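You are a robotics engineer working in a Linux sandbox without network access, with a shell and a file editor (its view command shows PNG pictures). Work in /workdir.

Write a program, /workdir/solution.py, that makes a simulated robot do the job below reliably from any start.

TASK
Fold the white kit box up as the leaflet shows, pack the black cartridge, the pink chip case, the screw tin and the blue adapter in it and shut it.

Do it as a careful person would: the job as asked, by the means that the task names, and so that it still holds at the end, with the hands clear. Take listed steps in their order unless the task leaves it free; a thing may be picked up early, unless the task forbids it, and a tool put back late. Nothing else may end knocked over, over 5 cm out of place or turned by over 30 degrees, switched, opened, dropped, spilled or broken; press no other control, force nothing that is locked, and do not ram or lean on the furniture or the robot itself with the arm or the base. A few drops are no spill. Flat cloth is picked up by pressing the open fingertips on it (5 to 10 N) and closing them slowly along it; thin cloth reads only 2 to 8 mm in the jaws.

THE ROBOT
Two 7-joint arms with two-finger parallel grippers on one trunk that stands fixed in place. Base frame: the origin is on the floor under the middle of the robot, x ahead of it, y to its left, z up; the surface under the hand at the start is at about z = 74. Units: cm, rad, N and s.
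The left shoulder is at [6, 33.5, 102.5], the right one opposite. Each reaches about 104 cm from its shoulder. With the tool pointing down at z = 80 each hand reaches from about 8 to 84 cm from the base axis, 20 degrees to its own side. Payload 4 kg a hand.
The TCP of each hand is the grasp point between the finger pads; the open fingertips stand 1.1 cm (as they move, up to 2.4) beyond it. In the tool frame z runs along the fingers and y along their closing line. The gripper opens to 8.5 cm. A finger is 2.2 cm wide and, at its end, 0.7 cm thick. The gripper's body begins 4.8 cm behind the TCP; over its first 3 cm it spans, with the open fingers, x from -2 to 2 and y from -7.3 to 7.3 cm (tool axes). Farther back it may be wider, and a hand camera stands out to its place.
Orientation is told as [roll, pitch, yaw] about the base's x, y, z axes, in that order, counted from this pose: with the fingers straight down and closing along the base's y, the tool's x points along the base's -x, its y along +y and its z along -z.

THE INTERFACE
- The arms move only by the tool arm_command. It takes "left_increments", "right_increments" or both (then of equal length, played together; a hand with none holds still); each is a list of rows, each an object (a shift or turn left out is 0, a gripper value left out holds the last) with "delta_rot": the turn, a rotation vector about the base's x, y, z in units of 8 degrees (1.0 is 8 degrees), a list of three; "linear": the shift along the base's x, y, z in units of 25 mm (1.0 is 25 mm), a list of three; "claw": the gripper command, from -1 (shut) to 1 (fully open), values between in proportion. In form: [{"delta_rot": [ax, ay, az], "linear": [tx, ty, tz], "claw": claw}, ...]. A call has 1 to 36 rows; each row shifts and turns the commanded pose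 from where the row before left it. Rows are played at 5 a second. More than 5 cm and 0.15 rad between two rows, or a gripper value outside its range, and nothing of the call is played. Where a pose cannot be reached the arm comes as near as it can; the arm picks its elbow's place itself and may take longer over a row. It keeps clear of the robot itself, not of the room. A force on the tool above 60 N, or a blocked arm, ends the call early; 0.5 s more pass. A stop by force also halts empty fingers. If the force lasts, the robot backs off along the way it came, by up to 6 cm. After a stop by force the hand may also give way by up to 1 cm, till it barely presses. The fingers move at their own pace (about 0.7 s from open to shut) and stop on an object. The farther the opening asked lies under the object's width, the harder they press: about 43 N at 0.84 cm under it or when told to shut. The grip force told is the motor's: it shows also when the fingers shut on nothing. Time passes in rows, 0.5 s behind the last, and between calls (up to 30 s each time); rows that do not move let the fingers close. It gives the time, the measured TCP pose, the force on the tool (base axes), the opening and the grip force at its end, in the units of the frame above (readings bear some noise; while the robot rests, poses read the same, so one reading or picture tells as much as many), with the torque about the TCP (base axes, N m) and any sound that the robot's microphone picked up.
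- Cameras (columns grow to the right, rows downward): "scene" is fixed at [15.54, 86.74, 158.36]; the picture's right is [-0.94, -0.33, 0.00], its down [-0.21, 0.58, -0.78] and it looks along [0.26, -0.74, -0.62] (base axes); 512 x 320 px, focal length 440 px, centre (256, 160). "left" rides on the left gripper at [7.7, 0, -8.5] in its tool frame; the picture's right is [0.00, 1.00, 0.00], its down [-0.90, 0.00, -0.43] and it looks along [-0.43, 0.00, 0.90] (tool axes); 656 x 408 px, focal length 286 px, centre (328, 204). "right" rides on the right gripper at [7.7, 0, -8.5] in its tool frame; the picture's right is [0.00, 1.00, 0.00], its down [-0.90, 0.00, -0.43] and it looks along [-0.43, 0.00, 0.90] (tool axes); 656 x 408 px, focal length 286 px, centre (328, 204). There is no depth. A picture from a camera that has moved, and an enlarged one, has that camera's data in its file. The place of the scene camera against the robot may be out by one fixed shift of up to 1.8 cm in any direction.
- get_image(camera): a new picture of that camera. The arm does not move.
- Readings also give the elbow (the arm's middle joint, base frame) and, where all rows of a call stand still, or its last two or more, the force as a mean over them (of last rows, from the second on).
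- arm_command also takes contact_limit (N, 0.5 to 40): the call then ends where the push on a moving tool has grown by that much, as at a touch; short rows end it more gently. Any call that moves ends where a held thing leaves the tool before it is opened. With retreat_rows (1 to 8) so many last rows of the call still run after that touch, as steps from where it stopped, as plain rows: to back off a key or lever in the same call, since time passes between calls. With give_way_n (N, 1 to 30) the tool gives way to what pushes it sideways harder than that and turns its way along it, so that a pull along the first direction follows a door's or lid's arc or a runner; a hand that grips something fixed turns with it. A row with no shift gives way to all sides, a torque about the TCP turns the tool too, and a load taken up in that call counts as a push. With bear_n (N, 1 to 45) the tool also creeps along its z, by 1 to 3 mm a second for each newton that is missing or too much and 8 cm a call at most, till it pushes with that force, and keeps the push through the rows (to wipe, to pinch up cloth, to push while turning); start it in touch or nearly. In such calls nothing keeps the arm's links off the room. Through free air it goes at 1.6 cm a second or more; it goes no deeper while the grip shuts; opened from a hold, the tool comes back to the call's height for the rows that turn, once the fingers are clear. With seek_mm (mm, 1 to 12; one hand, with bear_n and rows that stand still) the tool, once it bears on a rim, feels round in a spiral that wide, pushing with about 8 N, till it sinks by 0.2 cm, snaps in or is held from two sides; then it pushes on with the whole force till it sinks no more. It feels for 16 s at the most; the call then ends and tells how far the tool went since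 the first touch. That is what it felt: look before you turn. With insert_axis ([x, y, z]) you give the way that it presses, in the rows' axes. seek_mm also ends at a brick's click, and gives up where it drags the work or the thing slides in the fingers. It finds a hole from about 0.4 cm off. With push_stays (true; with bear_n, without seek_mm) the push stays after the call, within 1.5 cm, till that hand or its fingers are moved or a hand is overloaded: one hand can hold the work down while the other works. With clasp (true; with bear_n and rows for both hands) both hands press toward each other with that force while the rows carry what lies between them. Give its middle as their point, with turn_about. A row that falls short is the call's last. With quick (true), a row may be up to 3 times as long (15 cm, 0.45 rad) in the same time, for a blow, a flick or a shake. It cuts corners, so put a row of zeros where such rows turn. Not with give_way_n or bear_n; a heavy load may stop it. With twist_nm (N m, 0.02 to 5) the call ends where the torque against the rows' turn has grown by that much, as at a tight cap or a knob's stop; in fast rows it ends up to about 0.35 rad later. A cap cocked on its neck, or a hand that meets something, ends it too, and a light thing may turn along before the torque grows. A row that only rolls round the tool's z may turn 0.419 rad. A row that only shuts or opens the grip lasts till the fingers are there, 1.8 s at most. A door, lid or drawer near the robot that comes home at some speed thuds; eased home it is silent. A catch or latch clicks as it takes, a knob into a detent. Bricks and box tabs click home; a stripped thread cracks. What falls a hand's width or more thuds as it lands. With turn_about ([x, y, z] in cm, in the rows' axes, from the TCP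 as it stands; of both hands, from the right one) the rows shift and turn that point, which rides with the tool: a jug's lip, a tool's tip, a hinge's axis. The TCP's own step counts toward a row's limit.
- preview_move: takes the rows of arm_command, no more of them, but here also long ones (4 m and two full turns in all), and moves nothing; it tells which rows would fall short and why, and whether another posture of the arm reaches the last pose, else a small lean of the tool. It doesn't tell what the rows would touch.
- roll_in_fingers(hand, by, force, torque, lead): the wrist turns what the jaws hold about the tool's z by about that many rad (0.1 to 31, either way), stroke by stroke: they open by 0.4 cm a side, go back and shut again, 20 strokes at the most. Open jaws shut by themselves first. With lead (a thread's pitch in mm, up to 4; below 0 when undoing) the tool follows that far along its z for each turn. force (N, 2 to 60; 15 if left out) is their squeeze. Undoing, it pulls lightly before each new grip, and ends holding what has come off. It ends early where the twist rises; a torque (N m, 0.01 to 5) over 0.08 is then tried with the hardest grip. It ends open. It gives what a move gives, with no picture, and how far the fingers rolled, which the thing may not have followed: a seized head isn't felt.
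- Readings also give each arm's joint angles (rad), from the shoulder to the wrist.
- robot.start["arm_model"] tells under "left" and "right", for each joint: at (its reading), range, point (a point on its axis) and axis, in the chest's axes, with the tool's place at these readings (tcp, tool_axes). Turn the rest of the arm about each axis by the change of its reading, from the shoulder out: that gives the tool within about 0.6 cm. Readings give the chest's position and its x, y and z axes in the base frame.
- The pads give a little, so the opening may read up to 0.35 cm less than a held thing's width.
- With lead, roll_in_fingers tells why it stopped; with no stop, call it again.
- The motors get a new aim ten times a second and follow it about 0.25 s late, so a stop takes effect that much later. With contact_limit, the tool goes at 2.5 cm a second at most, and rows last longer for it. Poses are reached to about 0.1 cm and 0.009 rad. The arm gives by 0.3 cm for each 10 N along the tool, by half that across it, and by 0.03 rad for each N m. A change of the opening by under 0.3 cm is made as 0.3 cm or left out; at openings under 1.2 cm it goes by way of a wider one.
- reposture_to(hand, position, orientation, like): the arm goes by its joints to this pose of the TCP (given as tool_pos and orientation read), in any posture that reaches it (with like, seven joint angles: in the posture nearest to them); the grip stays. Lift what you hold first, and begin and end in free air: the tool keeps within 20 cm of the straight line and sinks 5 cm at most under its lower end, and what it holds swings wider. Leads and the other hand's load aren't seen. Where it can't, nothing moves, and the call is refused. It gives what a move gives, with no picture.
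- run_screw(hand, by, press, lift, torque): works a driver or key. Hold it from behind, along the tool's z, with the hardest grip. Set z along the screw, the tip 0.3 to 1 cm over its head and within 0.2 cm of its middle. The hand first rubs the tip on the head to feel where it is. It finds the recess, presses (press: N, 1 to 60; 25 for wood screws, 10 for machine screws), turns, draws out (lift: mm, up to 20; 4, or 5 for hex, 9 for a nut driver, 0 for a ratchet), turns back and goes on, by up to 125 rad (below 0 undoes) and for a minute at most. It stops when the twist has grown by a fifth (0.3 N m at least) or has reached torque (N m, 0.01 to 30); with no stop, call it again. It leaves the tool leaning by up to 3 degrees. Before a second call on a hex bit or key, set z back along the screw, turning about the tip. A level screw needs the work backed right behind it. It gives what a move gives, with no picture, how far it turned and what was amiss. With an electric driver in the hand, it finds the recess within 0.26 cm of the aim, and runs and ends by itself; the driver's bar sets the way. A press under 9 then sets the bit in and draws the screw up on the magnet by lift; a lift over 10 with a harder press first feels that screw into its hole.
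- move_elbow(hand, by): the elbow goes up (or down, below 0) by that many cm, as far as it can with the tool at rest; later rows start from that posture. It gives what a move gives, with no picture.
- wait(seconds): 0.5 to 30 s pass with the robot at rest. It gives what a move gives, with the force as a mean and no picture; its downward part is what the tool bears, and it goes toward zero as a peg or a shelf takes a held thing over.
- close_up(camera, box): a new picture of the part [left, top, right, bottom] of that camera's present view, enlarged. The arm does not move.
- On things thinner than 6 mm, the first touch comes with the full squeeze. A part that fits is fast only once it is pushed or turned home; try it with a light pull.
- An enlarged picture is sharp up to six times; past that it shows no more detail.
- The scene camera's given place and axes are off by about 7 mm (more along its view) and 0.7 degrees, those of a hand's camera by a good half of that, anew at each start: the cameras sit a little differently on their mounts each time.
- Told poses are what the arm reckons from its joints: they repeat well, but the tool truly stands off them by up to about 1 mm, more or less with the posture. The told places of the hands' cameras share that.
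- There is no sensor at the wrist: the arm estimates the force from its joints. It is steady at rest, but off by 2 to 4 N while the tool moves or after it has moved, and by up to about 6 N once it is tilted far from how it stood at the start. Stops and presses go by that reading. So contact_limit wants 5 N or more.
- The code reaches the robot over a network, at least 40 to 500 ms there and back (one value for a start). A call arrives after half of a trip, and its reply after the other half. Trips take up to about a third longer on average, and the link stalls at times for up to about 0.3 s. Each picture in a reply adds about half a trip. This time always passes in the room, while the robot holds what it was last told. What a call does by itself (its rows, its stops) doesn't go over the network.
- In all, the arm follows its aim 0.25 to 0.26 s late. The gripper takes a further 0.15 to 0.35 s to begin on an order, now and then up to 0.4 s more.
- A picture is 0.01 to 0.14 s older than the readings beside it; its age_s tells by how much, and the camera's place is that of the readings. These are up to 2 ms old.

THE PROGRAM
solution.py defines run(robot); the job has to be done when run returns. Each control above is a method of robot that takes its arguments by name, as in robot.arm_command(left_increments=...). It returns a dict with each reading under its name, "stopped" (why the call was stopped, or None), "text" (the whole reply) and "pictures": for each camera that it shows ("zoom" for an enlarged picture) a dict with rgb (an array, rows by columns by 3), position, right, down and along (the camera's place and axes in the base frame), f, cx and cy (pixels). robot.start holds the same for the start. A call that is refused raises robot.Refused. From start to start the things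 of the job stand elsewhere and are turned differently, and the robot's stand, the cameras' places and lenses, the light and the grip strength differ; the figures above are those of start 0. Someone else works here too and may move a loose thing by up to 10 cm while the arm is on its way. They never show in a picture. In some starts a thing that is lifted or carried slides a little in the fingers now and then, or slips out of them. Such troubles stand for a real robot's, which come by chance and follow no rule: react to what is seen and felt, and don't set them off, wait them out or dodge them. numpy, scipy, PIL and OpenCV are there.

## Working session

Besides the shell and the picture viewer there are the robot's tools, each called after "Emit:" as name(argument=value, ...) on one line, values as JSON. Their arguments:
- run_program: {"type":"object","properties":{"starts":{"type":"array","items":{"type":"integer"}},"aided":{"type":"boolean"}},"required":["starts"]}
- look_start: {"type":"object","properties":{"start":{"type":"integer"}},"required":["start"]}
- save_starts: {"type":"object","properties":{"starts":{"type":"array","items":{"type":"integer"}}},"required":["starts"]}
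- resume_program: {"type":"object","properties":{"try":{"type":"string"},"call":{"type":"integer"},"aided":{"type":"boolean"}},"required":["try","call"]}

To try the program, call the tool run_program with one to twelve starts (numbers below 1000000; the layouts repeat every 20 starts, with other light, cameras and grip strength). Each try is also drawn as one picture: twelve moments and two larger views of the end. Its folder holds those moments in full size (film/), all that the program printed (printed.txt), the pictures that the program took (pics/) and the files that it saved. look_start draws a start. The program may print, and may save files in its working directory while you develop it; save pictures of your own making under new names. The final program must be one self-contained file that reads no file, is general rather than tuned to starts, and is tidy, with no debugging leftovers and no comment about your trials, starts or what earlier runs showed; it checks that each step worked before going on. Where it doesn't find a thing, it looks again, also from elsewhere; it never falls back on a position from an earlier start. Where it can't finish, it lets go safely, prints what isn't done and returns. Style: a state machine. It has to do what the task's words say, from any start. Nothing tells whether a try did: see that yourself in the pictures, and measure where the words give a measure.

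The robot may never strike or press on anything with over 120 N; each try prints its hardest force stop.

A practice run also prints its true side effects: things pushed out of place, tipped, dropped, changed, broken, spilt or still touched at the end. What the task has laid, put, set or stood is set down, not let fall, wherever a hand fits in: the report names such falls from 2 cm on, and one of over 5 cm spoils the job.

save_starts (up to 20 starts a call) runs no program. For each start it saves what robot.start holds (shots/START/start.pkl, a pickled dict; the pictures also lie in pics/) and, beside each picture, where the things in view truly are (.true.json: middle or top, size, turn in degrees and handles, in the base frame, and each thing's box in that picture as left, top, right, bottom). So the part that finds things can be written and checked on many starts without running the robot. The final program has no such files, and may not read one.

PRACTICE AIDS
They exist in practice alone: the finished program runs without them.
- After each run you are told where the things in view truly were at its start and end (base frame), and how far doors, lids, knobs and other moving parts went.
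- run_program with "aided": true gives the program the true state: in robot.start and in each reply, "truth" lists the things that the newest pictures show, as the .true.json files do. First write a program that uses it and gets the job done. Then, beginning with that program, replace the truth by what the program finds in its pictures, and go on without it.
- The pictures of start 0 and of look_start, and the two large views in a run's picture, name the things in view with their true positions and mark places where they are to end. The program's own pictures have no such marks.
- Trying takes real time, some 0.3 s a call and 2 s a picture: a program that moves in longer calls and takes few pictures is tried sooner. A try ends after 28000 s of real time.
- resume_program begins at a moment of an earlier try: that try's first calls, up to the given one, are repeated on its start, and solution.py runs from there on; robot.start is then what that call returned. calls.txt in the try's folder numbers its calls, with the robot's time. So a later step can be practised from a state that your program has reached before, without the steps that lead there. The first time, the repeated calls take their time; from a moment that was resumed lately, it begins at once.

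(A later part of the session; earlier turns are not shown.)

```bash
cd /workdir && cat src/5_plan.py
```

```text
# ------------------------------------------------------------------------------------ planning

HOVER = 12.0            # fingertips travel at this height while the lid is down
HIGH_HOVER = 22.0       # and at this one while it is up
ARM_ROOM = 12.0         # between the middle lines of the two arms

# A job for both hands on one line: the line's origin (u, v) and direction in the box frame, then pairs of
# poses (distance along the line, height, lean, distance to its left) of the pushing hand and of the holding one.
LINES = {'front wall': ((0, 0, 180), [((18.7, HOVER, 0), (-4.6, HOVER, 0)), ((19.5, 0, 0), (-4.6, 0, 20)),
                                      ((12, 5, 0), (-4.6, 0, 20)), ((3.2, 2, 0), (-4.6, 0, 20)),
                                      ((7, HOVER, 0), (-4.6, HOVER, 20))]),
         'lid flap': ((FLAP_U, 0, 0), [((5.6, HOVER, 0), (-9.6, HOVER, 0)), ((5.8, 0, 0), (-9.6, 0, 20)),
                                       ((0, 2, 0), (-9.6, 0, 20))]),
         'lid': ((0, 0, 0), [((30, HOVER, 0), (-8, HOVER, 0)), ((30, 0, 0), (-7.8, 4, 30)), ((15.5, 2, 35), (-7.8, 4, 30)),
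                             ((15.3, 12, 25), (-7.8, 4, 30))]),
         'shutting': ((0, 0, 0), [((18, HIGH_HOVER, 0), (-9, HIGH_HOVER, 0)), ((15.4, 4, 35), (-7.8, 4, 30)),
                                  ((7.5, 5, 10), (-7, 5, 0))])}
for _side in HANDS:
    _foot = (0, SIDE[_side] * FLOOR_V, SIDE[_side] * 90)
    LINES[_side + ' side'] = (_foot, [((6.5, HOVER, 0), (-9.3, HOVER, 0)), ((6.6, 0, 0), (-9.2, 0, 25)),
                                      ((-1.5, 2, 0), (-9.2, 0, 25))])
    LINES[_side + ' ears'] = (_foot, [((4.1, HOVER, 0), (-9.3, HOVER, 0))] + [
        ((along, z, 8, end * across), (-9.2, 0, 25)) for end in (1, -1) for along, z, across in ((3.4, 8, 10.3), (1, 1.4, 11.4),
                                                                                                 (-3.9, 1.4, 8))])
    LINES[_side + ' lid wing'] = ((20, SIDE[_side] * LID_V, SIDE[_side] * 90), [
        ((5.6, HOVER, 0), (-9.6, HOVER, 0)), ((5.8, 0, 0), (-9.6, 0, 20)), ((-1.5, 1, 0), (-9.6, 0, 20))])
TRAY_LINES = ('left ears', 'right ears', 'front wall')
LID_LINES = ('left lid wing', 'right lid wing', 'lid flap', 'lid', 'packing', 'shutting')
GATES = [(-2.5, 14.5), (-2.5, -14.5), (-13.0, 0.0)]     # where a part may be lifted to go over a wall

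# Areas are lists of rectangles (u from, u to, half width).
TRAY_AREA = [(-11, 13, 10.3)]
LID_AREA = [(12, 25, 12.5), (25, 29.5, 8.5)]
BLANK_AREA = [(-17.5, 13, 13.5)] + LID_AREA
SIDE_FINGER_AREA = [(-1.8, 1.8, 16.6)]
FRONT_FINGER_AREA = [(-20.3, -16, 2)]
LID_FINGER_AREA = [(5, 15, 12.5), (18.2, 21.8, 15.4), (29, 33, 2.2)]
HAND_AREA = [(-6, 1, 18), (29, 36, 4)]      # to be kept clear of things that are not the job's


def line_pose(box_pose, line, along, z, lean=0.0, across=0.0, facing=0.0):
    """The pose of a shut hand on a line, its camera standing out along it (or back, with facing 180)."""
    box_pose = np.asarray(box_pose, float)
    point = placed(box_pose, placed(line, (along, across, z)))
    azimuth = box_pose[..., 2] + line[2] + facing
    return np.concatenate([point, np.stack([azimuth, lean + 0 * azimuth, 0 * azimuth], -1)], -1)


def footprint(box):
    return TRAY_AREA + LID_AREA * int(box.lid_down()) if box.front_locked() else BLANK_AREA


def area_points(area, spacing=2.0):
    grids = [np.meshgrid(np.linspace(first, last, int((last - first) / spacing) + 2),
                         np.linspace(-half, half, int(2 * half / spacing) + 2)) for first, last, half in area]
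    return np.concatenate([np.stack(grid, -1).reshape(-1, 2) for grid in grids])


def area_distance(area, points):
    """From points (u, v) to the nearest of an area's rectangles."""
    u, v = points[..., 0], np.abs(points[..., 1])
    return np.min([np.hypot(np.maximum(np.maximum(first - u, u - last), 0), np.maximum(v - half, 0))
                   for first, last, half in area], 0)


def part_outline(name, pose):
    """Points round a part's top; its pose's turn is the direction of its length."""
    width, size, height = PARTS[name][0]
    ring = heading(np.arange(0, 361, 45.0))
    if name != ROUND_PART:
        ring = np.round(ring)
    return placed(pose, along_path(np.c_[ring * [size / 2, width / 2], np.full(9, height)], 1.0))


def clearance(poses, points, held=0.0):
    """Least room between these points and an upright hand that comes down into each of these poses.

    `held` is the length of a part between the fingers.
    """
    poses = np.atleast_2d(poses)[:, None]
    x, y = np.moveaxis(local(poses[..., [0, 1, 3]], points), -1, 0)
    y, half, rise = np.abs(y), poses[..., 5] / 2, points[:, 2] - poses[..., 2]
    # from which height on, x from and to, half width
    solids = [(-0.1, -FINGER, FINGER, half + 1.3), (2.8, -2, 2, half + 2.3), (5.5, -2, 2, 7.3), (10, -5.3, 10.3, 4.6)]
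    solids += [(-0.7, -held / 2, held / 2, half + 0.45)] * (held > 0)
    room = [np.where(rise > z, np.maximum(np.maximum(first - x, x - last), y - wide), 99) for z, first, last, wide in solids]
    return np.min(room, (0, 2))


def follow_part(grip, name, part):
    """A planned grip, moved to where the part is now seen."""
    turn = 0 if name == ROUND_PART else wrap(part[2] - grip[3], 90)
    return altered(grip, x=part[0], y=part[1], azimuth=grip[3] + turn)


class Planner:
    """Chooses hands, grips, ways and places by what the arms can reach and by what stands about."""

    def __init__(self, arms, box, parts, table):
        self.arms, self.box, self.parts, self.table = arms, box, parts, table

    def effort(self, box_pose, name):
        """How awkward a job is with the left hand pushing, and with the right."""
        if name == 'packing':
            poses = np.array([line_pose(box_pose, (*slot, 180), 0, 6) for _, slot in PARTS.values()])
            return np.array([sum(self.arms.strain(hand, poses).max(0) for hand in HANDS)] * 2)
        line, pairs = LINES[name]
        costs = []
        for pusher in HANDS:
            holder = OTHER[pusher]
            poses = {hand: np.array([line_pose(box_pose, line, *key, facing=facing) for key in keys])
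                     for hand, keys, facing in zip((pusher, holder), zip(*pairs), (0, 180))}
            crossing = (wrist_of(poses['right'][1]) - wrist_of(poses['left'][1]))[..., 1]
            costs.append(sum(self.arms.strain(hand, poses[hand]).max(0) for hand in HANDS)
                         + 2 * np.maximum(ARM_ROOM - room_between(poses).min(0), 0)
                         + 0.2 * np.maximum(crossing - 4, 0) + 0.002 * crossing)
        return np.array(costs)

    def pusher(self, name):
        return HANDS[self.effort(self.box.pose, name).argmin()]

    def awkwardness(self, hand, poses):
        return np.max(self.arms.strain(hand, poses) + 0.05 * np.maximum(35 - roll_room(hand, poses), 0))

    def in_the_way(self, name, goal, finger_area):
        """Whether a loose part lies where the box slides to its goal, or where the fingers then work."""
        box, outline = self.box, part_outline(name, self.parts[name])

        def touches(area, pose):
            return area_distance(area, local(pose[..., None, :], outline)).min(-1) < 0.1
        slides = length(goal - box.pose) > 0
        passed = [touches(footprint(box), box.pose + share * (goal - box.pose)) & slides for share in (0.25, 0.5, 0.75, 1)]
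        return np.any(passed + [touches(area, goal) for area in [finger_area] if area], 0) & (not box.holds(self.parts[name]))

    def box_pose(self, lines, finger_area):
        """The pose nearest to the box's own in which these lines are in easy reach and have room."""
        box = self.box
        if all(self.effort(box.pose, name).min() < 1 for name in lines):
            return box.pose
        steps = np.meshgrid(np.arange(-21, 12.1, 1.5), np.arange(-22, 22.1, 2.0), np.arange(-84, 84.1, 7.0))
        steps = np.stack(steps, -1).reshape(-1, 3)
        goals = box.pose + steps
        stays = length(steps) == 0
        cost = 0.1 * length(steps[:, :2]) + 0.04 * np.abs(steps[:, 2]) - stays
        cost += 3 * sum(np.maximum(self.effort(goals, name).min(0) - 0.5 - 0.5 * stays, 0) for name in lines)
        feet = box.points()
        feet = feet[feet[:, 2] < 0.5][::6, :2]
        cost += 5 * np.maximum(self.table.front - placed(goals[:, None], feet)[..., 0].min(1), 0) * ~stays
        cost += sum(4.0 * self.in_the_way(name, goals, finger_area) for name in self.parts)
        best = np.union1d(np.argsort(cost)[:1500], np.flatnonzero(stays))
        covered = [(goals[best], footprint(box) + HAND_AREA[:1 + box.lid_down()] * int(box.front_locked())),
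                   (box.pose + steps[best] / 2, footprint(box))]
        cost = cost[best] + sum(0.7 * self.table.taken(placed(poses[:, None], area_points(area))).sum(1)
                                for poses, area in covered)
        cost, best = np.sort(cost)[:40], best[np.argsort(cost)[:40]]
        cost += [self.awkwardness(*self.slide(goal)[:2]) for goal in goals[best]] * ~stays[best]
        return goals[best[cost.argmin()]]

    def slide(self, goal):
        """The hand that takes the box by a wall, its poses on the way to the goal, and its opening when shut."""
        if self.box.front_locked():
            walls, gap = [(FRONT_RIM[0], 0, 90)], 0.85
        else:
            walls, gap = [(0, SIDE[side] * FLOOR_V, 0) for side in HANDS], 0.1
        poses = np.linspace(self.box.pose, goal, 6)
        options = [(hand, line_pose(poses, wall, 0, 2.6, facing=facing)) for hand, wall, facing in product(HANDS, walls, (0, 180))]
        hand, path = min(options, key=lambda option: self.awkwardness(*option) - 0.002 * SIDE[option[0]] * option[1][0, 1])
        path[:, 5] = 3.8
        return hand, path, gap

    def obstacles(self, name):
        """Points on all that stands near a part or the box, but for that part."""
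        box, things = self.box, self.table.things
        near = np.minimum(length(things[:, :2] - self.parts[name][:2]), length(things[:, :2] - box.pose[:2])) < 25
        return np.concatenate([placed(box.pose, box.points()), things[near]]
                              + [part_outline(other, part) for other, part in self.parts.items() if other != name])

    def way(self, name, hand, grip, goals, points):
        """The best way between these points on which a held part gets low over the table to one of the goals: (cost, poses)."""
        (u, v), pose = local(self.box.pose, grip), self.box.pose
        back = 36 if self.box.lid_down() else 21
        front = -14 if self.box.front_locked() else -23
        detours = [[]] + [detour for side in (1, -1) for detour in (
            [(u, 15 * side)], [(u, 20 * side)], [(back, 19 * side)], [(front, 15 * side)],
            [(back, v), (back, 19 * side)], [(front, v), (front, 15 * side)])]
        options = []
        for goal, detour, lift in product(goals, detours, (1.0, 2.7)):
            corners = [grip[:2]] + [placed(pose, corner) for corner in detour] + [goal]
            way = np.array([altered(grip, x=x, y=y, z=grip[2] + lift) for x, y in corners])
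            options.append((self.awkwardness(hand, way) + 0.02 * length(np.diff(corners, axis=0)).sum() + 0.2 * (lift - 1), way))
        best = np.inf, None
        for cost, way in sorted(options, key=lambda option: option[0]):
            if cost < best[0]:
                cost += 5 * max(0.8 - clearance(along_path(way, 2)[1:], points, PARTS[name][0][1]).min(), 0)
                best = min(best, (cost, way), key=lambda option: option[0])
        return best

    def gates(self):
        return placed(self.box.pose, GATES)

    def grip(self, name, goals, for_packing):
        """The best way to take a part that is to go to one of these goals: (cost, hand, pose, width gripped)."""
        box, part, size, points = self.box, self.parts[name], PARTS[name][0], self.obstacles(name)
        options = []
        for offset in range(0, 360, 30 if name == ROUND_PART else 180 if for_packing else 90):
            width = size[offset // 90 % 2]
            grips = [np.r_[part[:2], GRIP_HEIGHT, part[2] + offset, 0, width + spare] for spare in (2.2, 1.3)]
            rooms = np.minimum(clearance(grips, points), 0.6)
            for hand, lean in product(HANDS, (0,) if for_packing else (0, -15, -30, 15)):
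                grip = grips[rooms.argmax()] + [0, 0, FINGER * abs(sin(lean)), 0, lean, 0]
                cost = 10 * (0.6 - rooms.max()) + 0.1 * abs(lean) + 0.02 * max(SIDE[hand] * (box.pose[1] - part[1]), 0)
                cost += for_packing * (self.awkwardness(hand, line_pose(box.pose, (*PARTS[name][1], 180), 0, 6))
                                       + 0.001 * abs(wrap(grip[3] - box.pose[2] - 180)))
                options.append((cost, self.awkwardness(hand, grip), hand, grip, width))
        best = np.inf,
        for cost, least, hand, grip, width in sorted(options, key=lambda option: option[0] + option[1])[:10]:
            if cost + least < best[0]:
                cost += self.way(name, hand, altered(grip, gap=width - 0.9), goals, points)[0]
                best = min(best, (cost, hand, grip, width), key=lambda option: option[0])
        return best

    def slot(self, name):
        """The part's place in the box: its own, or the nearest one with room if that is taken."""
        (width, size, _), slot = PARTS[name]
        pose = self.box.pose
        spots = slot + np.stack(np.meshgrid(np.arange(-7, 7.1, 0.25), np.arange(-8, 8.1, 0.25)), -1).reshape(-1, 2)
        spots = spots[(np.abs(spots[:, 0] - 0.3) + size / 2 < 6.2) & (np.abs(spots[:, 1]) + width / 2 < 5.6)]
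        poses = np.c_[placed(pose, spots), np.tile([GRIP_HEIGHT + CARD, pose[2] + 180, 0, width], (len(spots), 1))]
        others = [part_outline(other, part) for other, part in self.parts.items() if other != name]
        room = clearance(poses, np.concatenate(others), size) if others else 1
        return poses[np.argmin(length(spots - slot) + 10 * np.maximum(0.6 - room, 0)), :2]

    def parking(self, name, goal):
        """The nearest free spot for a part, clear of the work that is still to come with the box at this goal."""
        box, part = self.box, self.parts[name]
        offsets = np.stack(np.meshgrid(*[np.arange(-30, 30.1, 1.0)] * 2), -1).reshape(-1, 2)
        spots = part[:2] + offsets
        fingers = LID_FINGER_AREA + (SIDE_FINGER_AREA + FRONT_FINGER_AREA) * (not box.front_locked())
        room = [area_distance(footprint(box), local(pose, spots)) for pose in np.linspace(box.pose, goal, 5)]
        room += [area_distance(fingers, local(goal, spots)), spots[:, 0] - self.table.front + 1]
        room += [length(spots - pose[:2]) - 5 for other, pose in self.parts.items() if other != name]
        cost = length(offsets) + 30 * np.maximum(4.5 - np.min(room, 0), 0)
        cost += 10 * self.table.taken(spots[:, None] + area_points([(-4, 4, 4)])).sum(1)
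        cost += 20 * (local(goal, spots)[:, 1] * local(box.pose, part)[1] < 0)
        cost += 10 * np.min([self.arms.strain(hand, np.c_[spots + [2, 0], np.zeros((len(spots), 4))]) for hand in HANDS], 0)
        return spots[cost.argmin()]
```

```bash
cd /workdir && cat src/6_stance.py
```

```text
# ------------------------------------------------------------------------------------- folding

def rim(size, angle):
    """(along, z) of a panel's outer face, `size` from its crease, at this angle."""
    return size * heading(angle) + CARD / 2 * heading(angle - 90) + [0, CARD / 2]


class Stance:
    """Both hands, shut, on a line across a crease: one pushes from outside, one holds the box.

    A hand is led by the lower edge of the face that it turns to the other hand, through points
    (distance along the line, height, lean, distance to the left of the line).
    """

    def __init__(self, arms, box, name, pusher):
        self.arms, self.box, self.line = arms, box, LINES[name][0]
        self.pusher, self.holder = pusher, OTHER[pusher]
        self.frame = box.pose.copy()
        self.shift = self.ground = 0.0      # what the pusher has felt of the true edge and table
        self.above = self.hold = self.idle = None

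    @property
    def outward(self):
        return np.r_[heading(self.frame[2] + self.line[2]), 0]

    def pose(self, hand, along, z, lean=0.0, across=0.0):
        sign = 1 if hand == self.pusher else -1
        z = max(z - FINGER * sin(lean), FINGER * abs(sin(lean)) - 0.03) + self.ground * (sign > 0)
        return line_pose(self.frame, self.line, along + self.shift + sign * FINGER * cos(lean), z, lean, across,
                         90 - 90 * sign)

    def lead(self, hand, points, step=0.6, dwell=0.0):
        self.arms.move({hand: [self.pose(hand, *point) for point in points]}, step, dwell)

    def push(self, points, counter=0.0, step=0.6, dwell=0.0):
        """Lead the pusher, while the holder bears `counter` cm against it to keep the box in place."""
        holds = [self.hold + np.r_[amount * self.outward, 0, 0, 0] for amount in np.broadcast_to(counter, len(points))]
        self.arms.move({self.pusher: [self.pose(self.pusher, *point) for point in points], self.holder: holds}, step, dwell)

    def lag(self):
        """How far the pusher is kept outside the place that it was sent to."""
        return (self.arms.tip(self.pusher) - self.arms.pose[self.pusher][:3]) @ self.outward

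    def load(self, hand):
        return self.arms.force(hand) - self.idle[hand]

    def approach(self, pusher_at, holder_at, height=HOVER):
        self.above = {hand: self.pose(hand, along, height) for hand, along in ((self.pusher, pusher_at), (self.holder, holder_at))}
        self.arms.travel(self.above, height, np.mean([pose[1] for pose in self.above.values()]))

    def withdraw(self, height):
        """Go back up to where the hands came from, and open the fingers so that the cameras see between them."""
        self.arms.lift(HOVER)
        self.arms.move({hand: [within_reach(hand, altered(pose, z=height, gap=FULL_GAP))] for hand, pose in self.above.items()},
                       dwell=0.8, exact=False)

    def descend(self, pusher_point, holder_point):
        """Come down to these points, in the box's frame as it has last been seen."""
        self.frame = self.box.pose.copy()
        goals = {self.pusher: self.pose(self.pusher, *pusher_point), self.holder: self.pose(self.holder, *holder_point)}
        self.arms.move({hand: [altered(goal, z=goal[2] + 4)] for hand, goal in goals.items()})
        self.arms.lower(goals, touch=14)
        self.idle = {hand: self.arms.force(hand) for hand in HANDS}

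    def bear_down(self, force, pusher_at=None):
        """Press the box onto the table with the holder; the pusher feels for the table meanwhile."""
        now = self.arms.pose[self.holder]
        touching = CARD + FINGER * sin(now[4])
        self.hold = altered(now, z=touching - force / 19)
        paths = {self.holder: [self.hold]}
        if pusher_at is not None:
            paths[self.pusher] = [altered(self.pose(self.pusher, pusher_at, 0), z=-0.3)]
        self.arms.move(paths, step=0.5, dwell=0.4)
        felt = self.load(self.holder)[2]
        if felt < 0.4 * force:
            raise Trouble('the holding hand does not bear on the box')
        self.hold[2] = touching - force / 19 * np.clip(force / felt, 0.75, 1.5)
        if pusher_at is not None:
            self.ground = min(self.arms.tip(self.pusher)[2], 0.15)
            if self.arms.tip(self.pusher)[2] > 0.3:
                raise Trouble('the pushing hand stands on something')

    def feel_edge(self, edge):
        """Slide the pusher against the blank's edge and take over where it really is."""
        for depth in (0.7, 1.3):
            self.push([(edge + 0.8, 0), (edge - depth, 0)], [0, 0.4], step=0.4, dwell=0.2)
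            if self.lag() > 0.35:
                self.shift += self.lag() - depth
                return
        raise Trouble('the edge of the blank is not where it was seen')

    def lift_edge(self, crease, size, angle, depth, dwell):
        """Press against the edge of a flat panel and take it up by friction. Tells whether it was felt to the end."""
        self.push([(crease + size - depth, 0)], 0.55 * depth, step=0.4, dwell=0.2)
        self.push([rim(size, a) + [crease - depth, -0.05] for a in np.linspace(0, angle, 9)[1:]], 0.5 * depth,
                  step=0.5, dwell=dwell)
        carried = self.lag() > 0.3
        self.push([rim(size, 0.8 * angle) + [crease + 0.2, 0], rim(size, 0.4 * angle) + [crease + 1.1, 0],
                   (crease + size + 1.1, 0)], step=0.9)
        return carried

    def fold(self, size, angle, over, dwell, depth):
        """Fold a panel up from its present angle, and so far over that it springs back to its place."""
        if angle < 12:
            self.feel_edge(size)
            self.lift_edge(0, size, 40, depth, 0.8)
            angle = 16
        low = size * sin(16)
        angles = np.linspace(min(angle, 85), 90, 8)
        firm = np.interp(angles, [30, 70], [1.0, 0.4])
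        start = rim(size, angles[0]) - [0, low]
        self.push([start + [0.6, 0]] + [rim(size, a) - [f, low] for a, f in zip(angles, firm)], np.r_[0, firm / 2])
        self.push([rim(size - low, a) for a in np.linspace(100, over, 6)], dwell=dwell)
        self.push([rim(size - low, a) for a in np.linspace(over, 100, 4)] + [(2.8, size - 0.7), (2.8, 8)], step=1.2)

    def fold_ear(self, end, side_angle):
        """Swing in the ear at one end (1 or -1) of a standing side."""
        def behind(angle, height=1.45):
            reach, normal = np.interp(angle, [60, 130], [4.3, 3.7]), np.abs(heading(angle))
            clear = CARD / 2 + max(normal @ [FINGER, 0.65], normal @ [0.72, 1.25])
            along = 1.3 * cos(side_angle) - reach * sin(angle) + clear * cos(angle)
            return along - FINGER, height, 8, end * (EAR_U + reach * cos(angle) + clear * sin(angle))
        self.push([behind(-25, 8), behind(-25, 8), behind(-25, 2)], step=3.5)
        self.push([behind(a) for a in np.linspace(0, 147, 11)], step=1.3, dwell=2.4)
        self.push([behind(a) for a in np.linspace(125, 50, 4)] + [behind(50, 8)], step=2.2)

    def curl_front_wall(self):
        """Raise the front wall, with its inner half curled over ahead of it."""
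        size = WALL + WALL_TOP + INNER_WALL
        if self.box.front_edge_height() < 1.3:
            self.feel_edge(FLOOR_U + size)
            if not any(self.lift_edge(FLOOR_U, size, 24, depth, 1.6) for depth in (1.4, 1.7, 2.0)):
                raise Trouble('the edge of the front wall slips off the finger')
        self.push([(FLOOR_U + size, 0), (FLOOR_U + size - 0.8, 0)], [0, 0.5], step=0.4, dwell=0.2)
        # front wall's angle, curl, reach on the inner wall, depth of the push
        keys = [(0, 20, 2.0, 0.9), (0, 30, 2.4, 0.9), (0, 40, 2.6, 0.9), (0, 50, 2.6, 0.9), (2, 60, 2.6, 0.7),
                (4, 70, 2.6, 0.7), (8, 78, 2.6, 0.7), (15, 80, 2.6, 0.5), (25, 82, 2.6, 0.5), (35, 84, 2.6, 0.5),
                (45, 85, 2.6, 0.2), (55, 86, 2.6, 0.2), (65, 87, 2.6, 0.2), (75, 88, 2.6, 0.2)]
        for group in (keys[:4], keys[4:7], keys[7:10], keys[10:]):
            depth = group[0][3]
            self.push([np.array(curl_point(*key[:3])) - [depth, 0] for key in group], 0.7 * (depth - 0.2), dwell=0.2)
        self.push([(5.0, 5.2)], step=0.5)

    def right_front_wall(self):
        """Stand up a curled front wall that has sprung back, and slide over its top."""
        self.push([(12, 2.6), (9, 3.4), (7.4, 3.9)], 0.2, dwell=0.2)
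        self.push([(7.3, 4.6), (6.9, 5.1), (6.0, 5.15), (5.0, 5.2)], 0.2, step=0.3, dwell=0.2)

    def lock_front_wall(self):
        """Turn the inner wall down over the ears and draw it forward until its tabs snap in."""
        def draw(points, counter, step, dwell):
            self.push([(along - 2 * FINGER, z, -lean) for along, z, lean in points], -counter, step, dwell)
        draw([(7.2, 4.3, 0)], 0, 0.5, 0.4)
        draw([(7.2, 4.45, 0), (4.7, 4.4, 0), (4.3, 3.2, 0), (4.4, 2.0, 0)], 0.1, 0.6, 0.2)
        self.hold[2] -= 0.45
        draw([(4.9, 1.1, 0), (5.4, 0.7, 0)], 0.6, 0.5, 0.8)
        draw([(6.2, 0.65, 4)], 0.9, 0.3, 0.6)
        clicks, ground = self.arms.clicks, self.ground
        for more in (0.0, 0.4, 0.8):
            for along, counter in ((7.0, 1.2), (7.8, 1.5), (8.4, 1.7), (9.0, 1.85)):
                draw([(along + more, 0.65, 8)], counter + more / 3, 0.3, 0.6)
                rise = self.arms.tip(self.pusher)[2] - self.arms.pose[self.pusher][2]
                self.ground = ground - 0.6 * max(rise, 0)
            self.ground = ground
            draw([(5.5, 0.7, 8)], 0.3, 0.5, 0.2)
            if self.arms.clicks >= clicks + 2:
                break
        self.hold[2] += 0.45
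        draw([(5.0, 7.0, 0), (8.1, 5.5, 0)], 0.3, 1.0, 0.2)
        draw([(8.1, 3.8, 0)], 0.3, 0.3, 0.6)
        draw([(8.1, 8.0, 0)], 0.0, 1.0, 0.0)

    def brace(self):
        """Set the holder on the front wall's rim, so that the tray neither slides nor tips."""
        self.lead(self.holder, [(-6.85, 4.95, 30), (-6.35, 3.95, 30)], step=0.5, dwell=0.4)
        if self.load(self.holder)[2] < 8:
            raise Trouble('the bracing hand has missed the front wall')

    def release_brace(self):
        self.lead(self.holder, [(-7.25, 5.15, 30), (-8.5, 7.0, 25), (-11.5, 8.0, 5)], step=1.0)

    def raise_lid(self):
        """Lift the lid by its edge, then crease its own fold and the back wall's from behind."""
        def go(points, step=0.6, dwell=0.0):
            self.lead(self.pusher, [(*point, lean) for point, lean in points], step, dwell)

        def edge(angle, lean, drop, depth=0.0):
            return lid_point(0.15 * angle, 0.85 * angle, LID + 0.15) - drop * heading(90 - lean) - [depth, 0], lean
        go([((FLAP_U + 3, 0), 0), ((FLAP_U - 0.3, 0), 0)], dwell=0.2)
        go([edge(angle, 0, 0.3, 0.5) for angle in (5, 10, 15, 20, 25)], 0.7)
        go([edge(35, 0, 0.4, 0.4), edge(45, 5, 0.6, 0.3)], 0.7)
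        go([edge(52, 15, 1.5), edge(60, 28, 1.8)] + [(lid_point(8, lid, 12), 35) for lid in (62, 69)], 1.0, 0.2)
        go([(lid_point(back, 76 - back, reach), 35) for back, reach in ((6, 9), (4, 6), (2, 3), (1, 1.3))], 1.0, 0.2)
        go([(lid_point(back, lid, 1.3) - [0.3, 0], 35) for back, lid in ((10, 68), (20, 62), (30, 58), (42, 55), (55, 52))],
           dwell=1.6)
        go([(lid_point(35, 45, 1.3), 35), ((12.6, 3), 35), ((12.6, 1.3), 35)], 0.8)
        go([(lid_point(back, 0, -0.8) - [0.5, 0], lean) for back, lean in ((30, 35), (45, 35), (60, 30), (75, 20), (90, 10))],
           dwell=3.0)
        go([(lid_point(70, 0, -0.8), 20), (lid_point(50, 0, -0.8), 35), ((16, 4), 35), ((17, 12), 20)], 1.0)

    def bring_lid_over(self, back, lid):
        """Push the lid over next to its crease until the back wall stands, and bear on that corner."""
        def go(points, step=0.6, dwell=0.0):
            self.lead(self.pusher, [(*point, lean) for point, lean in points], step, dwell)
        go([(lid_point(back, lid, 1) + [2, 0.3], 35), (lid_point(back, lid + 6, 1), 35)], 0.8)
        keys = ((55, 48, 0.3, 35), (62, 48, 0.3, 32), (70, 48, 0.3, 30), (80, 52, 0.4, 30), (90, 52, 0.4, 30))
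        go([(lid_point(b, max(l, lid), 1) - [depth, 0], lean) for b, l, depth, lean in keys if b > back], dwell=0.4)
        go([(lid_point(90, 60, 1.6) - [0.3, 0], 30)], 0.3, 0.4)
        self.roll_lid(60)

    def roll_lid(self, lid):
        """Tilt the pusher, whose end lies flat across the lid's crease, and with it the lid."""
        self.lead(self.pusher, [(*(lid_point(90, lid, 1.6) - [0.5, 1.25]), 90 - lid)], 0.4, 0.4)

    def tuck_flap(self, rest):
        """With the holder, bend the flap in by its edge; rubbing along that edge lets the lid slide down."""
        tips = [flap_point(72, flap, FLAP) for flap in np.linspace(rest, 106, 5)]
        points = [(u + CARD / 2, max(z - 0.8, FRONT_RIM[1] + 0.35)) for u, z in tips]
        self.lead(self.holder, [np.add(points[0], [-1.5, 0])] + points, 0.5, 0.2)
        self.roll_lid(83)
        u, z = points[-1]
        self.lead(self.holder, [(u, z, 0, 2.0), (u - 0.3, z, 0, -1.0), (-7.5, 5.4, 0, -1.0), (-8, 9)], 0.5)

    def press_lid(self):
        self.lead(self.holder, [(-3.5, 9), (-3.5, 6), (-3.5, 4.2)], dwell=2.0)
        self.lead(self.pusher, [(7, 6.5, 30), (8, HOVER, 15)], 0.8, 0.4)
        self.lead(self.holder, [(-3.5, 7), (-6, HOVER)], dwell=2.0)
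```

```bash
cd /workdir && cat src/7_job.py src/dev.py
```

```text
# ------------------------------------------------------------------------------------- the job

class Job:
    """The state machine. Each state does its step and names the next; `decide` goes by what is seen."""

    ATTEMPTS = {'move a part aside': 10, 'fold a side': 7, 'fold ears': 6, 'roll the front wall': 4, 'slide the box': 6,
                'fold a wing': 6, 'fold the flap': 4, 'raise the lid': 4, 'pack a part': 16, 'shut the lid': 4,
                'survey': 12}
    # For each step: the lines that have to be in reach, and where the fingers need room.
    NEEDS = {'fold a side': ((), SIDE_FINGER_AREA), 'fold ears': (TRAY_LINES, []),
             'roll the front wall': (TRAY_LINES[2:], FRONT_FINGER_AREA), 'fold a wing': (LID_LINES, LID_FINGER_AREA),
             'fold the flap': (LID_LINES[2:], LID_FINGER_AREA), 'raise the lid': (LID_LINES[3:], LID_FINGER_AREA),
             'pack a part': (LID_LINES[4:], []), 'shut the lid': (LID_LINES[5:], [])}

    def __init__(self, robot):
        self.arms = Arms(robot)
        self.box = Box()
        self.eyes = Eyes(robot, self.arms, self.box)
        self.parts = self.eyes.parts
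        self.plan = Planner(self.arms, self.box, self.parts, self.eyes.table)
        self.subject = None         # the panel, side, part or goal that the present state works on
        self.held = None            # (hand, part, width) while a part is in the fingers
        self.tried = dict.fromkeys([*self.ATTEMPTS, *PANELS, *PARTS], 0)
        self.states = {'survey': self.survey, 'decide': self.decide,
                       'move a part aside': self.move_aside, 'fold a side': self.fold_side, 'fold ears': self.fold_ears,
                       'roll the front wall': self.roll_front_wall, 'slide the box': self.slide_box,
                       'fold a wing': self.fold_wing, 'fold the flap': self.fold_flap, 'raise the lid': self.raise_lid,
                       'pack a part': self.pack, 'shut the lid': self.shut}

    def run(self):
        state = 'survey'
        while state != 'done':
            if state in self.ATTEMPTS:
                self.tried[state] += 1
                if self.tried[state] > self.ATTEMPTS[state]:
                    return self.give_up(state)
            try:
                state = self.states[state]()
            except Trouble as trouble:
                print(f'{state}: {trouble}')
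                state = 'survey'
        self.arms.lift(HIGH_HOVER)
        print('The box is folded, packed and shut.')

    # ---- what is seen, and what follows from it

    @property
    def height(self):
        return HIGH_HOVER if self.box.top() > HOVER - 3 else HOVER

    def packed(self, name):
        return name in self.parts and self.box.holds(self.parts[name])

    def survey(self):
        """At the start, and after any trouble: free the hands and look at everything anew."""
        self.let_go()
        self.eyes.survey()
        return 'decide'

    def next_step(self):
        """The first step of the leaflet that is still to be done, and its subject."""
        angle, box = self.box.angle, self.box
        if not box.front_locked():
            for side in HANDS:
                if angle[side + ' side'] < 70:
                    return 'fold a side', side
            for side in HANDS[::-1]:
                if min(angle[side + ' front ear'], angle[side + ' back ear']) < 68:
                    return 'fold ears', side
            return 'roll the front wall', None
        if box.lid_down():
            for side in HANDS:
                if angle[side + ' lid wing'] < 82:
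                    return 'fold a wing', side
            if angle['lid flap'] < 36:
                return 'fold the flap', None
        if angle['back wall'] < 38:
            return 'raise the lid', None
        for name in PARTS:
            if not self.packed(name):
                return 'pack a part', name
        return 'done' if box.is_shut() else 'shut the lid', None

    def decide(self):
        """Choose the next step, but first make room for it and bring the box within reach."""
        state, self.subject = self.next_step()
        if state == 'done':
            return state
        lines, finger_area = self.NEEDS[state]
        goal = self.plan.box_pose(lines, finger_area)
        blocking = [name for name in self.parts if self.plan.in_the_way(name, goal, finger_area)]
        if state == 'pack a part' and self.subject in self.parts:
            costs = [self.plan.grip(self.subject, self.plan.gates(), packing)[0] for packing in (True, False)]
            blocking += [self.subject] * int(costs[0] > max(costs[1] + 1, 4))
        if blocking:
            self.subject = blocking[0], goal
            return 'move a part aside'
        if length(goal - self.box.pose) > 0:
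            self.subject = goal
            return 'slide the box'
        return state

    def confirm(self, pose, shift=1.5):
        """Look whether the box still lies where it was taken to be."""
        self.eyes.look()
        if length(self.box.pose[:2] - pose[:2]) > shift or abs(wrap(self.box.pose[2] - pose[2])) > 4 * shift:
            raise Trouble('the box is no longer where it was')

    # ---- folding

    def stance_for(self, name):
        return Stance(self.arms, self.box, name, self.plan.pusher(name))

    def take_stance(self, name, pusher_at, holder_at, lean, force, pusher_z=0.0):
        stance = self.stance_for(name)
        stance.approach(pusher_at, holder_at)
        self.confirm(stance.frame)
        stance.descend((pusher_at, max(pusher_z, 1.0)), (holder_at, 1.8, lean))
        stance.bear_down(force, None if pusher_z else pusher_at)
        self.confirm(stance.frame, 0.8)
        return stance

    def leave(self, stance, expected, height=HOVER + 3):
        """Lift both hands and look at the creases that have been worked on."""
        stance.withdraw(height)
        self.eyes.look(expected)
        return 'decide'

    def fold(self, name, size, holder, depth, over, dwell, expected):
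        """Fold a panel at the blank's rim; each new attempt presses harder against its edge."""
        stance = self.take_stance(name, size + 1, *holder)
        depth += 0.25 * min(self.tried[name], 2)
        self.tried[name] += 1
        stance.fold(size, self.box.angle[name], over, dwell, depth)
        return self.leave(stance, expected)

    def fold_side(self):
        side = self.subject
        expected = {side + ' side': 82, side + ' front ear': -10, side + ' back ear': -10}
        return self.fold(side + ' side', SIDE_HEIGHT, (-8.2, 25, 28), depth=1.5, over=157, dwell=4.0, expected=expected)

    def fold_ears(self):
        side = self.subject
        stance = self.take_stance(side + ' ears', 3.0, -8.2, 25, 22, pusher_z=6.0)
        for end, ear in ((SIDE[side], ' front ear'), (-SIDE[side], ' back ear')):
            if self.box.angle[side + ear] < 68:
                stance.fold_ear(end, self.box.angle[side + ' side'])
        return self.leave(stance, {side + ' side': 80, side + ' front ear': 82, side + ' back ear': 82})

    def roll_front_wall(self):
        stance = self.take_stance('front wall', FLOOR_U + WALL + WALL_TOP + INNER_WALL + 1, -3.5, 20, 28)
        if self.box.angle['front wall'] > 40 and self.box.angle['wall top'] + self.box.angle['inner wall'] > 100:
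            stance.right_front_wall()
        else:
            stance.curl_front_wall()
        stance.lock_front_wall()
        return self.leave(stance, LOCKED)

    def fold_wing(self):
        wing = self.subject + ' lid wing'
        return self.fold(wing, WING, (-8.5, 20, 24), depth=1.45, over=172, dwell=3.0, expected={wing: 94})

    def fold_flap(self):
        """The flap is creased only lightly: its spring against the front wall keeps the lid shut."""
        return self.fold('lid flap', FLAP, (-8.5, 20, 24), depth=1.45, over=102, dwell=0.2, expected={'lid flap': 51})

    def raise_lid(self):
        stance = self.stance_for('lid')
        stance.approach(FLAP_U + 3.4, -6.85)
        self.confirm(stance.frame)
        stance.descend((FLAP_U + 3.4, 1.0), (-6.85, 6.1, 30))
        stance.brace()
        stance.raise_lid()
        stance.release_brace()
        return self.leave(stance, {'back wall': 47, 'lid': 36}, HIGH_HOVER)

    def shut(self):
        stance = self.stance_for('shutting')
        stance.approach(17, -8, HIGH_HOVER)
        self.confirm(stance.frame)
        stance.descend((14.5, 4.6, 35), (-6.85, 6.1, 30))
        stance.brace()
        self.confirm(stance.frame, 0.8)
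        stance.bring_lid_over(self.box.angle['back wall'], self.box.angle['lid'])
        stance.release_brace()
        stance.roll_lid(72)
        self.box.angle.update({'back wall': 90, 'lid': 72, 'left back ear': 90, 'right back ear': 90})
        self.confirm(stance.frame)
        stance.tuck_flap(self.box.angle['lid flap'])
        self.box.angle['lid flap'] = 90
        self.eyes.look({'lid': 83})
        if self.box.angle['lid'] < 76:
            raise Trouble('the flap has not gone in')
        stance.press_lid()
        return self.leave(stance, {'back wall': 89, 'lid': 92}, HIGH_HOVER)

    def slide_box(self):
        """Take the box by a standing wall and slide it over the table."""
        arms, start = self.arms, self.box.pose.copy()
        hand, path, gap = self.plan.slide(self.subject)
        arms.travel({hand: altered(path[0], z=self.height)}, self.height, start[1])
        self.confirm(start, 0.8)
        arms.make_way(hand, path)
        arms.lower({hand: path[0]})
        arms.set_gap(hand, gap)
        try:
            arms.move({hand: [altered(pose, gap=gap) for pose in path]}, step=1.0, turn=2.5, dwell=0.4)
        finally:
            turn = arms.pose[hand][3] - path[0][3]
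            self.eyes.move_box(np.r_[placed([*arms.pose[hand][:2], turn], start[:2] - path[0][:2]), start[2] + wrap(turn)])
        arms.set_gap(hand, path[-1][5])
        return self.look_back(hand)

    # ---- the parts

    def aim(self, hand, name, grip):
        """Look at a part from close by and set the grip on it."""
        self.eyes.look()
        if name not in self.eyes.in_sight:
            raise Trouble(f'the {name} is not in sight')
        aimed = follow_part(grip, name, self.parts[name])
        if length(aimed[:2] - grip[:2]) > 2 or abs(wrap(aimed[3] - grip[3])) > 15:
            raise Trouble(f'the {name} is no longer where it was')
        return aimed

    def pick(self, name, goals, for_packing):
        """Go to a part, look at it once more from close by, take it and bring it low over the table to one of the goals."""
        arms, height = self.arms, self.height
        _, hand, grip, width = self.plan.grip(name, goals, for_packing)
        arms.travel({hand: altered(grip, z=height)}, height, self.box.pose[1])
        arms.move({hand: [altered(grip, z=7.0)]}, dwell=0.2)
        grip = self.aim(hand, name, grip)
        arms.lower({hand: altered(grip, z=grip[2] + 2.2)})
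        grip = self.aim(hand, name, grip)
        arms.lower({hand: grip})
        arms.set_gap(hand, width - 1.0)
        way = self.plan.way(name, hand, arms.pose[hand], goals, self.plan.obstacles(name))[1]
        self.held = hand, name, width
        del self.parts[name]
        picture = self.eyes.hold_picture(hand, name)
        self.carry(way)
        return hand, picture

    def carry(self, path):
        hand, name, width = self.held
        if self.arms.gap(hand) > width - 0.6:
            self.arms.make_way(hand, path)
            self.arms.move({hand: path}, step=2.0, dwell=0.2)
        if abs(self.arms.gap(hand) - width + 0.1) > 0.4:
            raise Trouble(f'the {name} is not in the fingers')

    def set_down(self):
        """Lower what is held until it bears, open the fingers a little and draw them out."""
        arms, (hand, name, width) = self.arms, self.held
        pose = arms.pose[hand]
        if arms.gap(hand) > width - 0.6:
            self.parts[name] = np.r_[pose[:2], pose[3] + 90 * (width > PARTS[name][0][0])]
            lowest = GRIP_HEIGHT + FINGER * abs(sin(pose[4])) + CARD * self.packed(name) - 0.2
            arms.move({hand: [altered(pose, z=lowest)]}, step=0.5, dwell=0.2, touch=8, exact=False)
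            arms.set_gap(hand, max(arms.gap(hand), width) + 0.8)
        self.held = None
        arms.move({hand: [altered(arms.pose[hand], z=max(arms.pose[hand][2], 3.5))]}, step=1.0, exact=False)

    def move_aside(self):
        name, goal = self.subject
        hand, _ = self.pick(name, [self.plan.parking(name, goal)], False)
        self.set_down()
        return self.look_back(hand)

    def pack(self):
        name, arms, box = self.subject, self.arms, self.box
        if name not in self.parts:
            print(f'The {name} is not in sight.')
            return 'survey'
        hand, picture = self.pick(name, self.plan.gates(), True)
        gate = arms.pose[hand]
        turn = arms.roll_to(hand, altered(gate, azimuth=box.pose[2] + 180))
        self.carry([altered(gate, azimuth=gate[3] + share * turn) for share in (0.5, 1)])
        self.confirm(box.pose.copy(), 3)
        self.tried[name] += 1
        if self.eyes.has_slid(hand, name, picture) and self.tried[name] < 4:
            raise Trouble(f'the {name} has slid in the fingers')
        slot = self.plan.slot(name)
        over = altered(arms.pose[hand], z=GRIP_HEIGHT + FRONT_RIM[1] + 0.38)
        self.carry([over, altered(over, x=slot[0], y=slot[1], azimuth=box.pose[2] + 180)])
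        self.confirm(box.pose.copy(), 0.7)
        self.set_down()
        return self.look_back(hand)

    def look_back(self, hand):
        self.arms.lift(self.height, [hand])
        self.eyes.look()
        return 'decide'

    # ---- the end

    def let_go(self):
        """Set down whatever a hand holds, and open a hand that is shut on the box."""
        if self.held:
            self.set_down()
        for hand in HANDS:
            if 0 < self.arms.pose[hand][5] < 1:
                self.arms.set_gap(hand, 3.0)

    def give_up(self, state):
        try:
            self.let_go()
            self.arms.lift(HIGH_HOVER)
        except Trouble as trouble:
            print(f'The hands could not be drawn back: {trouble}')
        if self.box.pose is None:
            print('Not done: the box was not found, so nothing is folded, packed or shut.')
            return
        missing = [name for name in PARTS if not self.packed(name)]
        print(f"Not done: gave up at '{state}'. The next step would be to {self.next_step()[0]}; "
              f"not packed: {', '.join(missing) or 'nothing'}; the lid is {'' if self.box.is_shut() else 'not '}shut.")


def run(robot):
    Job(robot).run()
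# ---------------- dev logging
import pickle, time
TRUTH = {}; LOG = []; DEV = {'n': 0, 'last': {}, 'verbose': VERBOSE}
AB = {'left side':'SL','right side':'SR','left front ear':'fl','right front ear':'fr','left back ear':'bl','right back ear':'br','front wall':'F','wall top':'T','inner wall':'I','back wall':'B','lid':'L','left lid wing':'wl','right lid wing':'wr','lid flap':'fp'}
def take_truth(r):
    for t in r.get('truth') or []:
        TRUTH[t['name'].replace('white kit box', '').strip() or 'box'] = t
def changes(key='last'):
    last = DEV.setdefault(key, {}); o = ''
    for n, a in AB.items():
        if n in TRUTH and abs(TRUTH[n]['now'] - last.get(n, 0)) > 1.5:
            last[n] = TRUTH[n]['now']; o += f' {a}={last[n]:.0f}'
    for n in ['box'] + list(PARTS):
        if n in TRUTH:
            t = TRUTH[n]; q = np.r_[t['centre'], t['yaw'] / 5, t.get('tilt', 0) / 5]
            if n not in last or np.abs(q - last[n]).max() > 0.35:
                last[n] = q; o += f" {n.split()[0]}({q[0]:.1f} {q[1]:.1f} {q[2]-74:.1f} y{wrap(t['yaw']+90):.0f}" + (f" t{t['tilt']}" if t.get('tilt') else '') + ')'
    return o
def note(*a): DEV['file'].write(' '.join(map(str, a)) + '\n'); DEV['file'].flush()
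class Spy:
    def __init__(s, robot):
        s.r = robot; s.Refused = robot.Refused; s.start = robot.start
        if 'left_tool_pos' not in s.start: s.start = robot.wait(seconds=0.5)
        take_truth(robot.start); s.keep('start', s.start, {})
    def keep(s, name, r, k):
        e = {a: b for a, b in r.items() if a not in ('pictures', 'arm_model')}
        e.update(wall=time.time(), call=DEV['n'], what=name, state=DEV.get('state'), pictures={c: {a: b for a, b in p.items() if a != 'rgb'} for c, p in r.get('pictures', {}).items()})
        LOG.append(e)
    def __getattr__(s, name):
        def f(**k):
            DEV['n'] += 1
            r = getattr(s.r, name)(**k); take_truth(r); s.keep(name, r, k)
            if name == 'arm_command':
                o = f"#{DEV['n']}"; job = DEV.get('job'); P = job.box.pose if job and job.box.pose is not None else np.zeros(3)
                for h in HANDS:
                    if h + '_increments' in k:
                        ax = Rotation.from_euler('xyz', r[h + '_orientation']).as_matrix() @ TOOL_DOWN
                        p = np.array(r[h + '_tool_pos']) + ax[:, 2] * tip_beyond_tcp(r[h + '_grip_width']); q = local(P, p); F = local(P * [0, 0, 1], r[h + '_force'])
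                        o += f" {h[0].upper()}[{q[0]:.1f} {q[1]:.1f} {p[2]-74:.2f}|{F[0]:.0f} {F[1]:.0f} {r[h + '_force'][2]:.0f}" + (f"|w{r[h + '_grip_width']} {r[h + '_grip_force']:.0f}N" if r[h + '_grip_width'] > .05 else '') + (f"|j7 {np.degrees(r[h + '_joint angles'][6]):.0f}" if p[2] > 84 else '') + ']'
                ex = [l for l in r['text'].split('\n') if l and not l.startswith(('clock', 'left_', 'right_', 'chest', 'left joints', 'right joints', 'stops so far', 'truth'))]
                note(o, changes(), *(['  !', str(ex)[:300]] if ex else []))
            elif (c := changes()): note(f"#{DEV['n']} {name}", c)
            return r
        return f
def run(robot):
    DEV['file'] = open('log.txt', 'w')
    job = DEV['job'] = Job(Spy(robot))
    def wrapped(name, f):
        def g():
            DEV['state'] = name
            if name != 'decide': note(f"== {name} {job.subject if isinstance(job.subject, str) else np.round(job.subject, 1) if isinstance(job.subject, np.ndarray) else job.subject and job.subject[0]} #{DEV['n']} t={job.arms.reading['clock']:.0f}")
            if STOP and STOP(job, name): raise SystemExit
            try: return f()
            except Trouble as t: note('!! ', t); raise
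            finally:
                if name != 'decide' and VERBOSE: print(f"#{DEV['n']} {name}:{changes('state')}" if False else f"#{DEV['n']} {name}:{changes('st')}")
        return g
    job.states = {n: wrapped(n, f) for n, f in job.states.items()}
    try: job.run()
    except SystemExit: pass
    finally:
        pickle.dump(LOG, open('log.pkl', 'wb')); print('calls', DEV['n'], 'clock', job.arms.reading['clock'])
```

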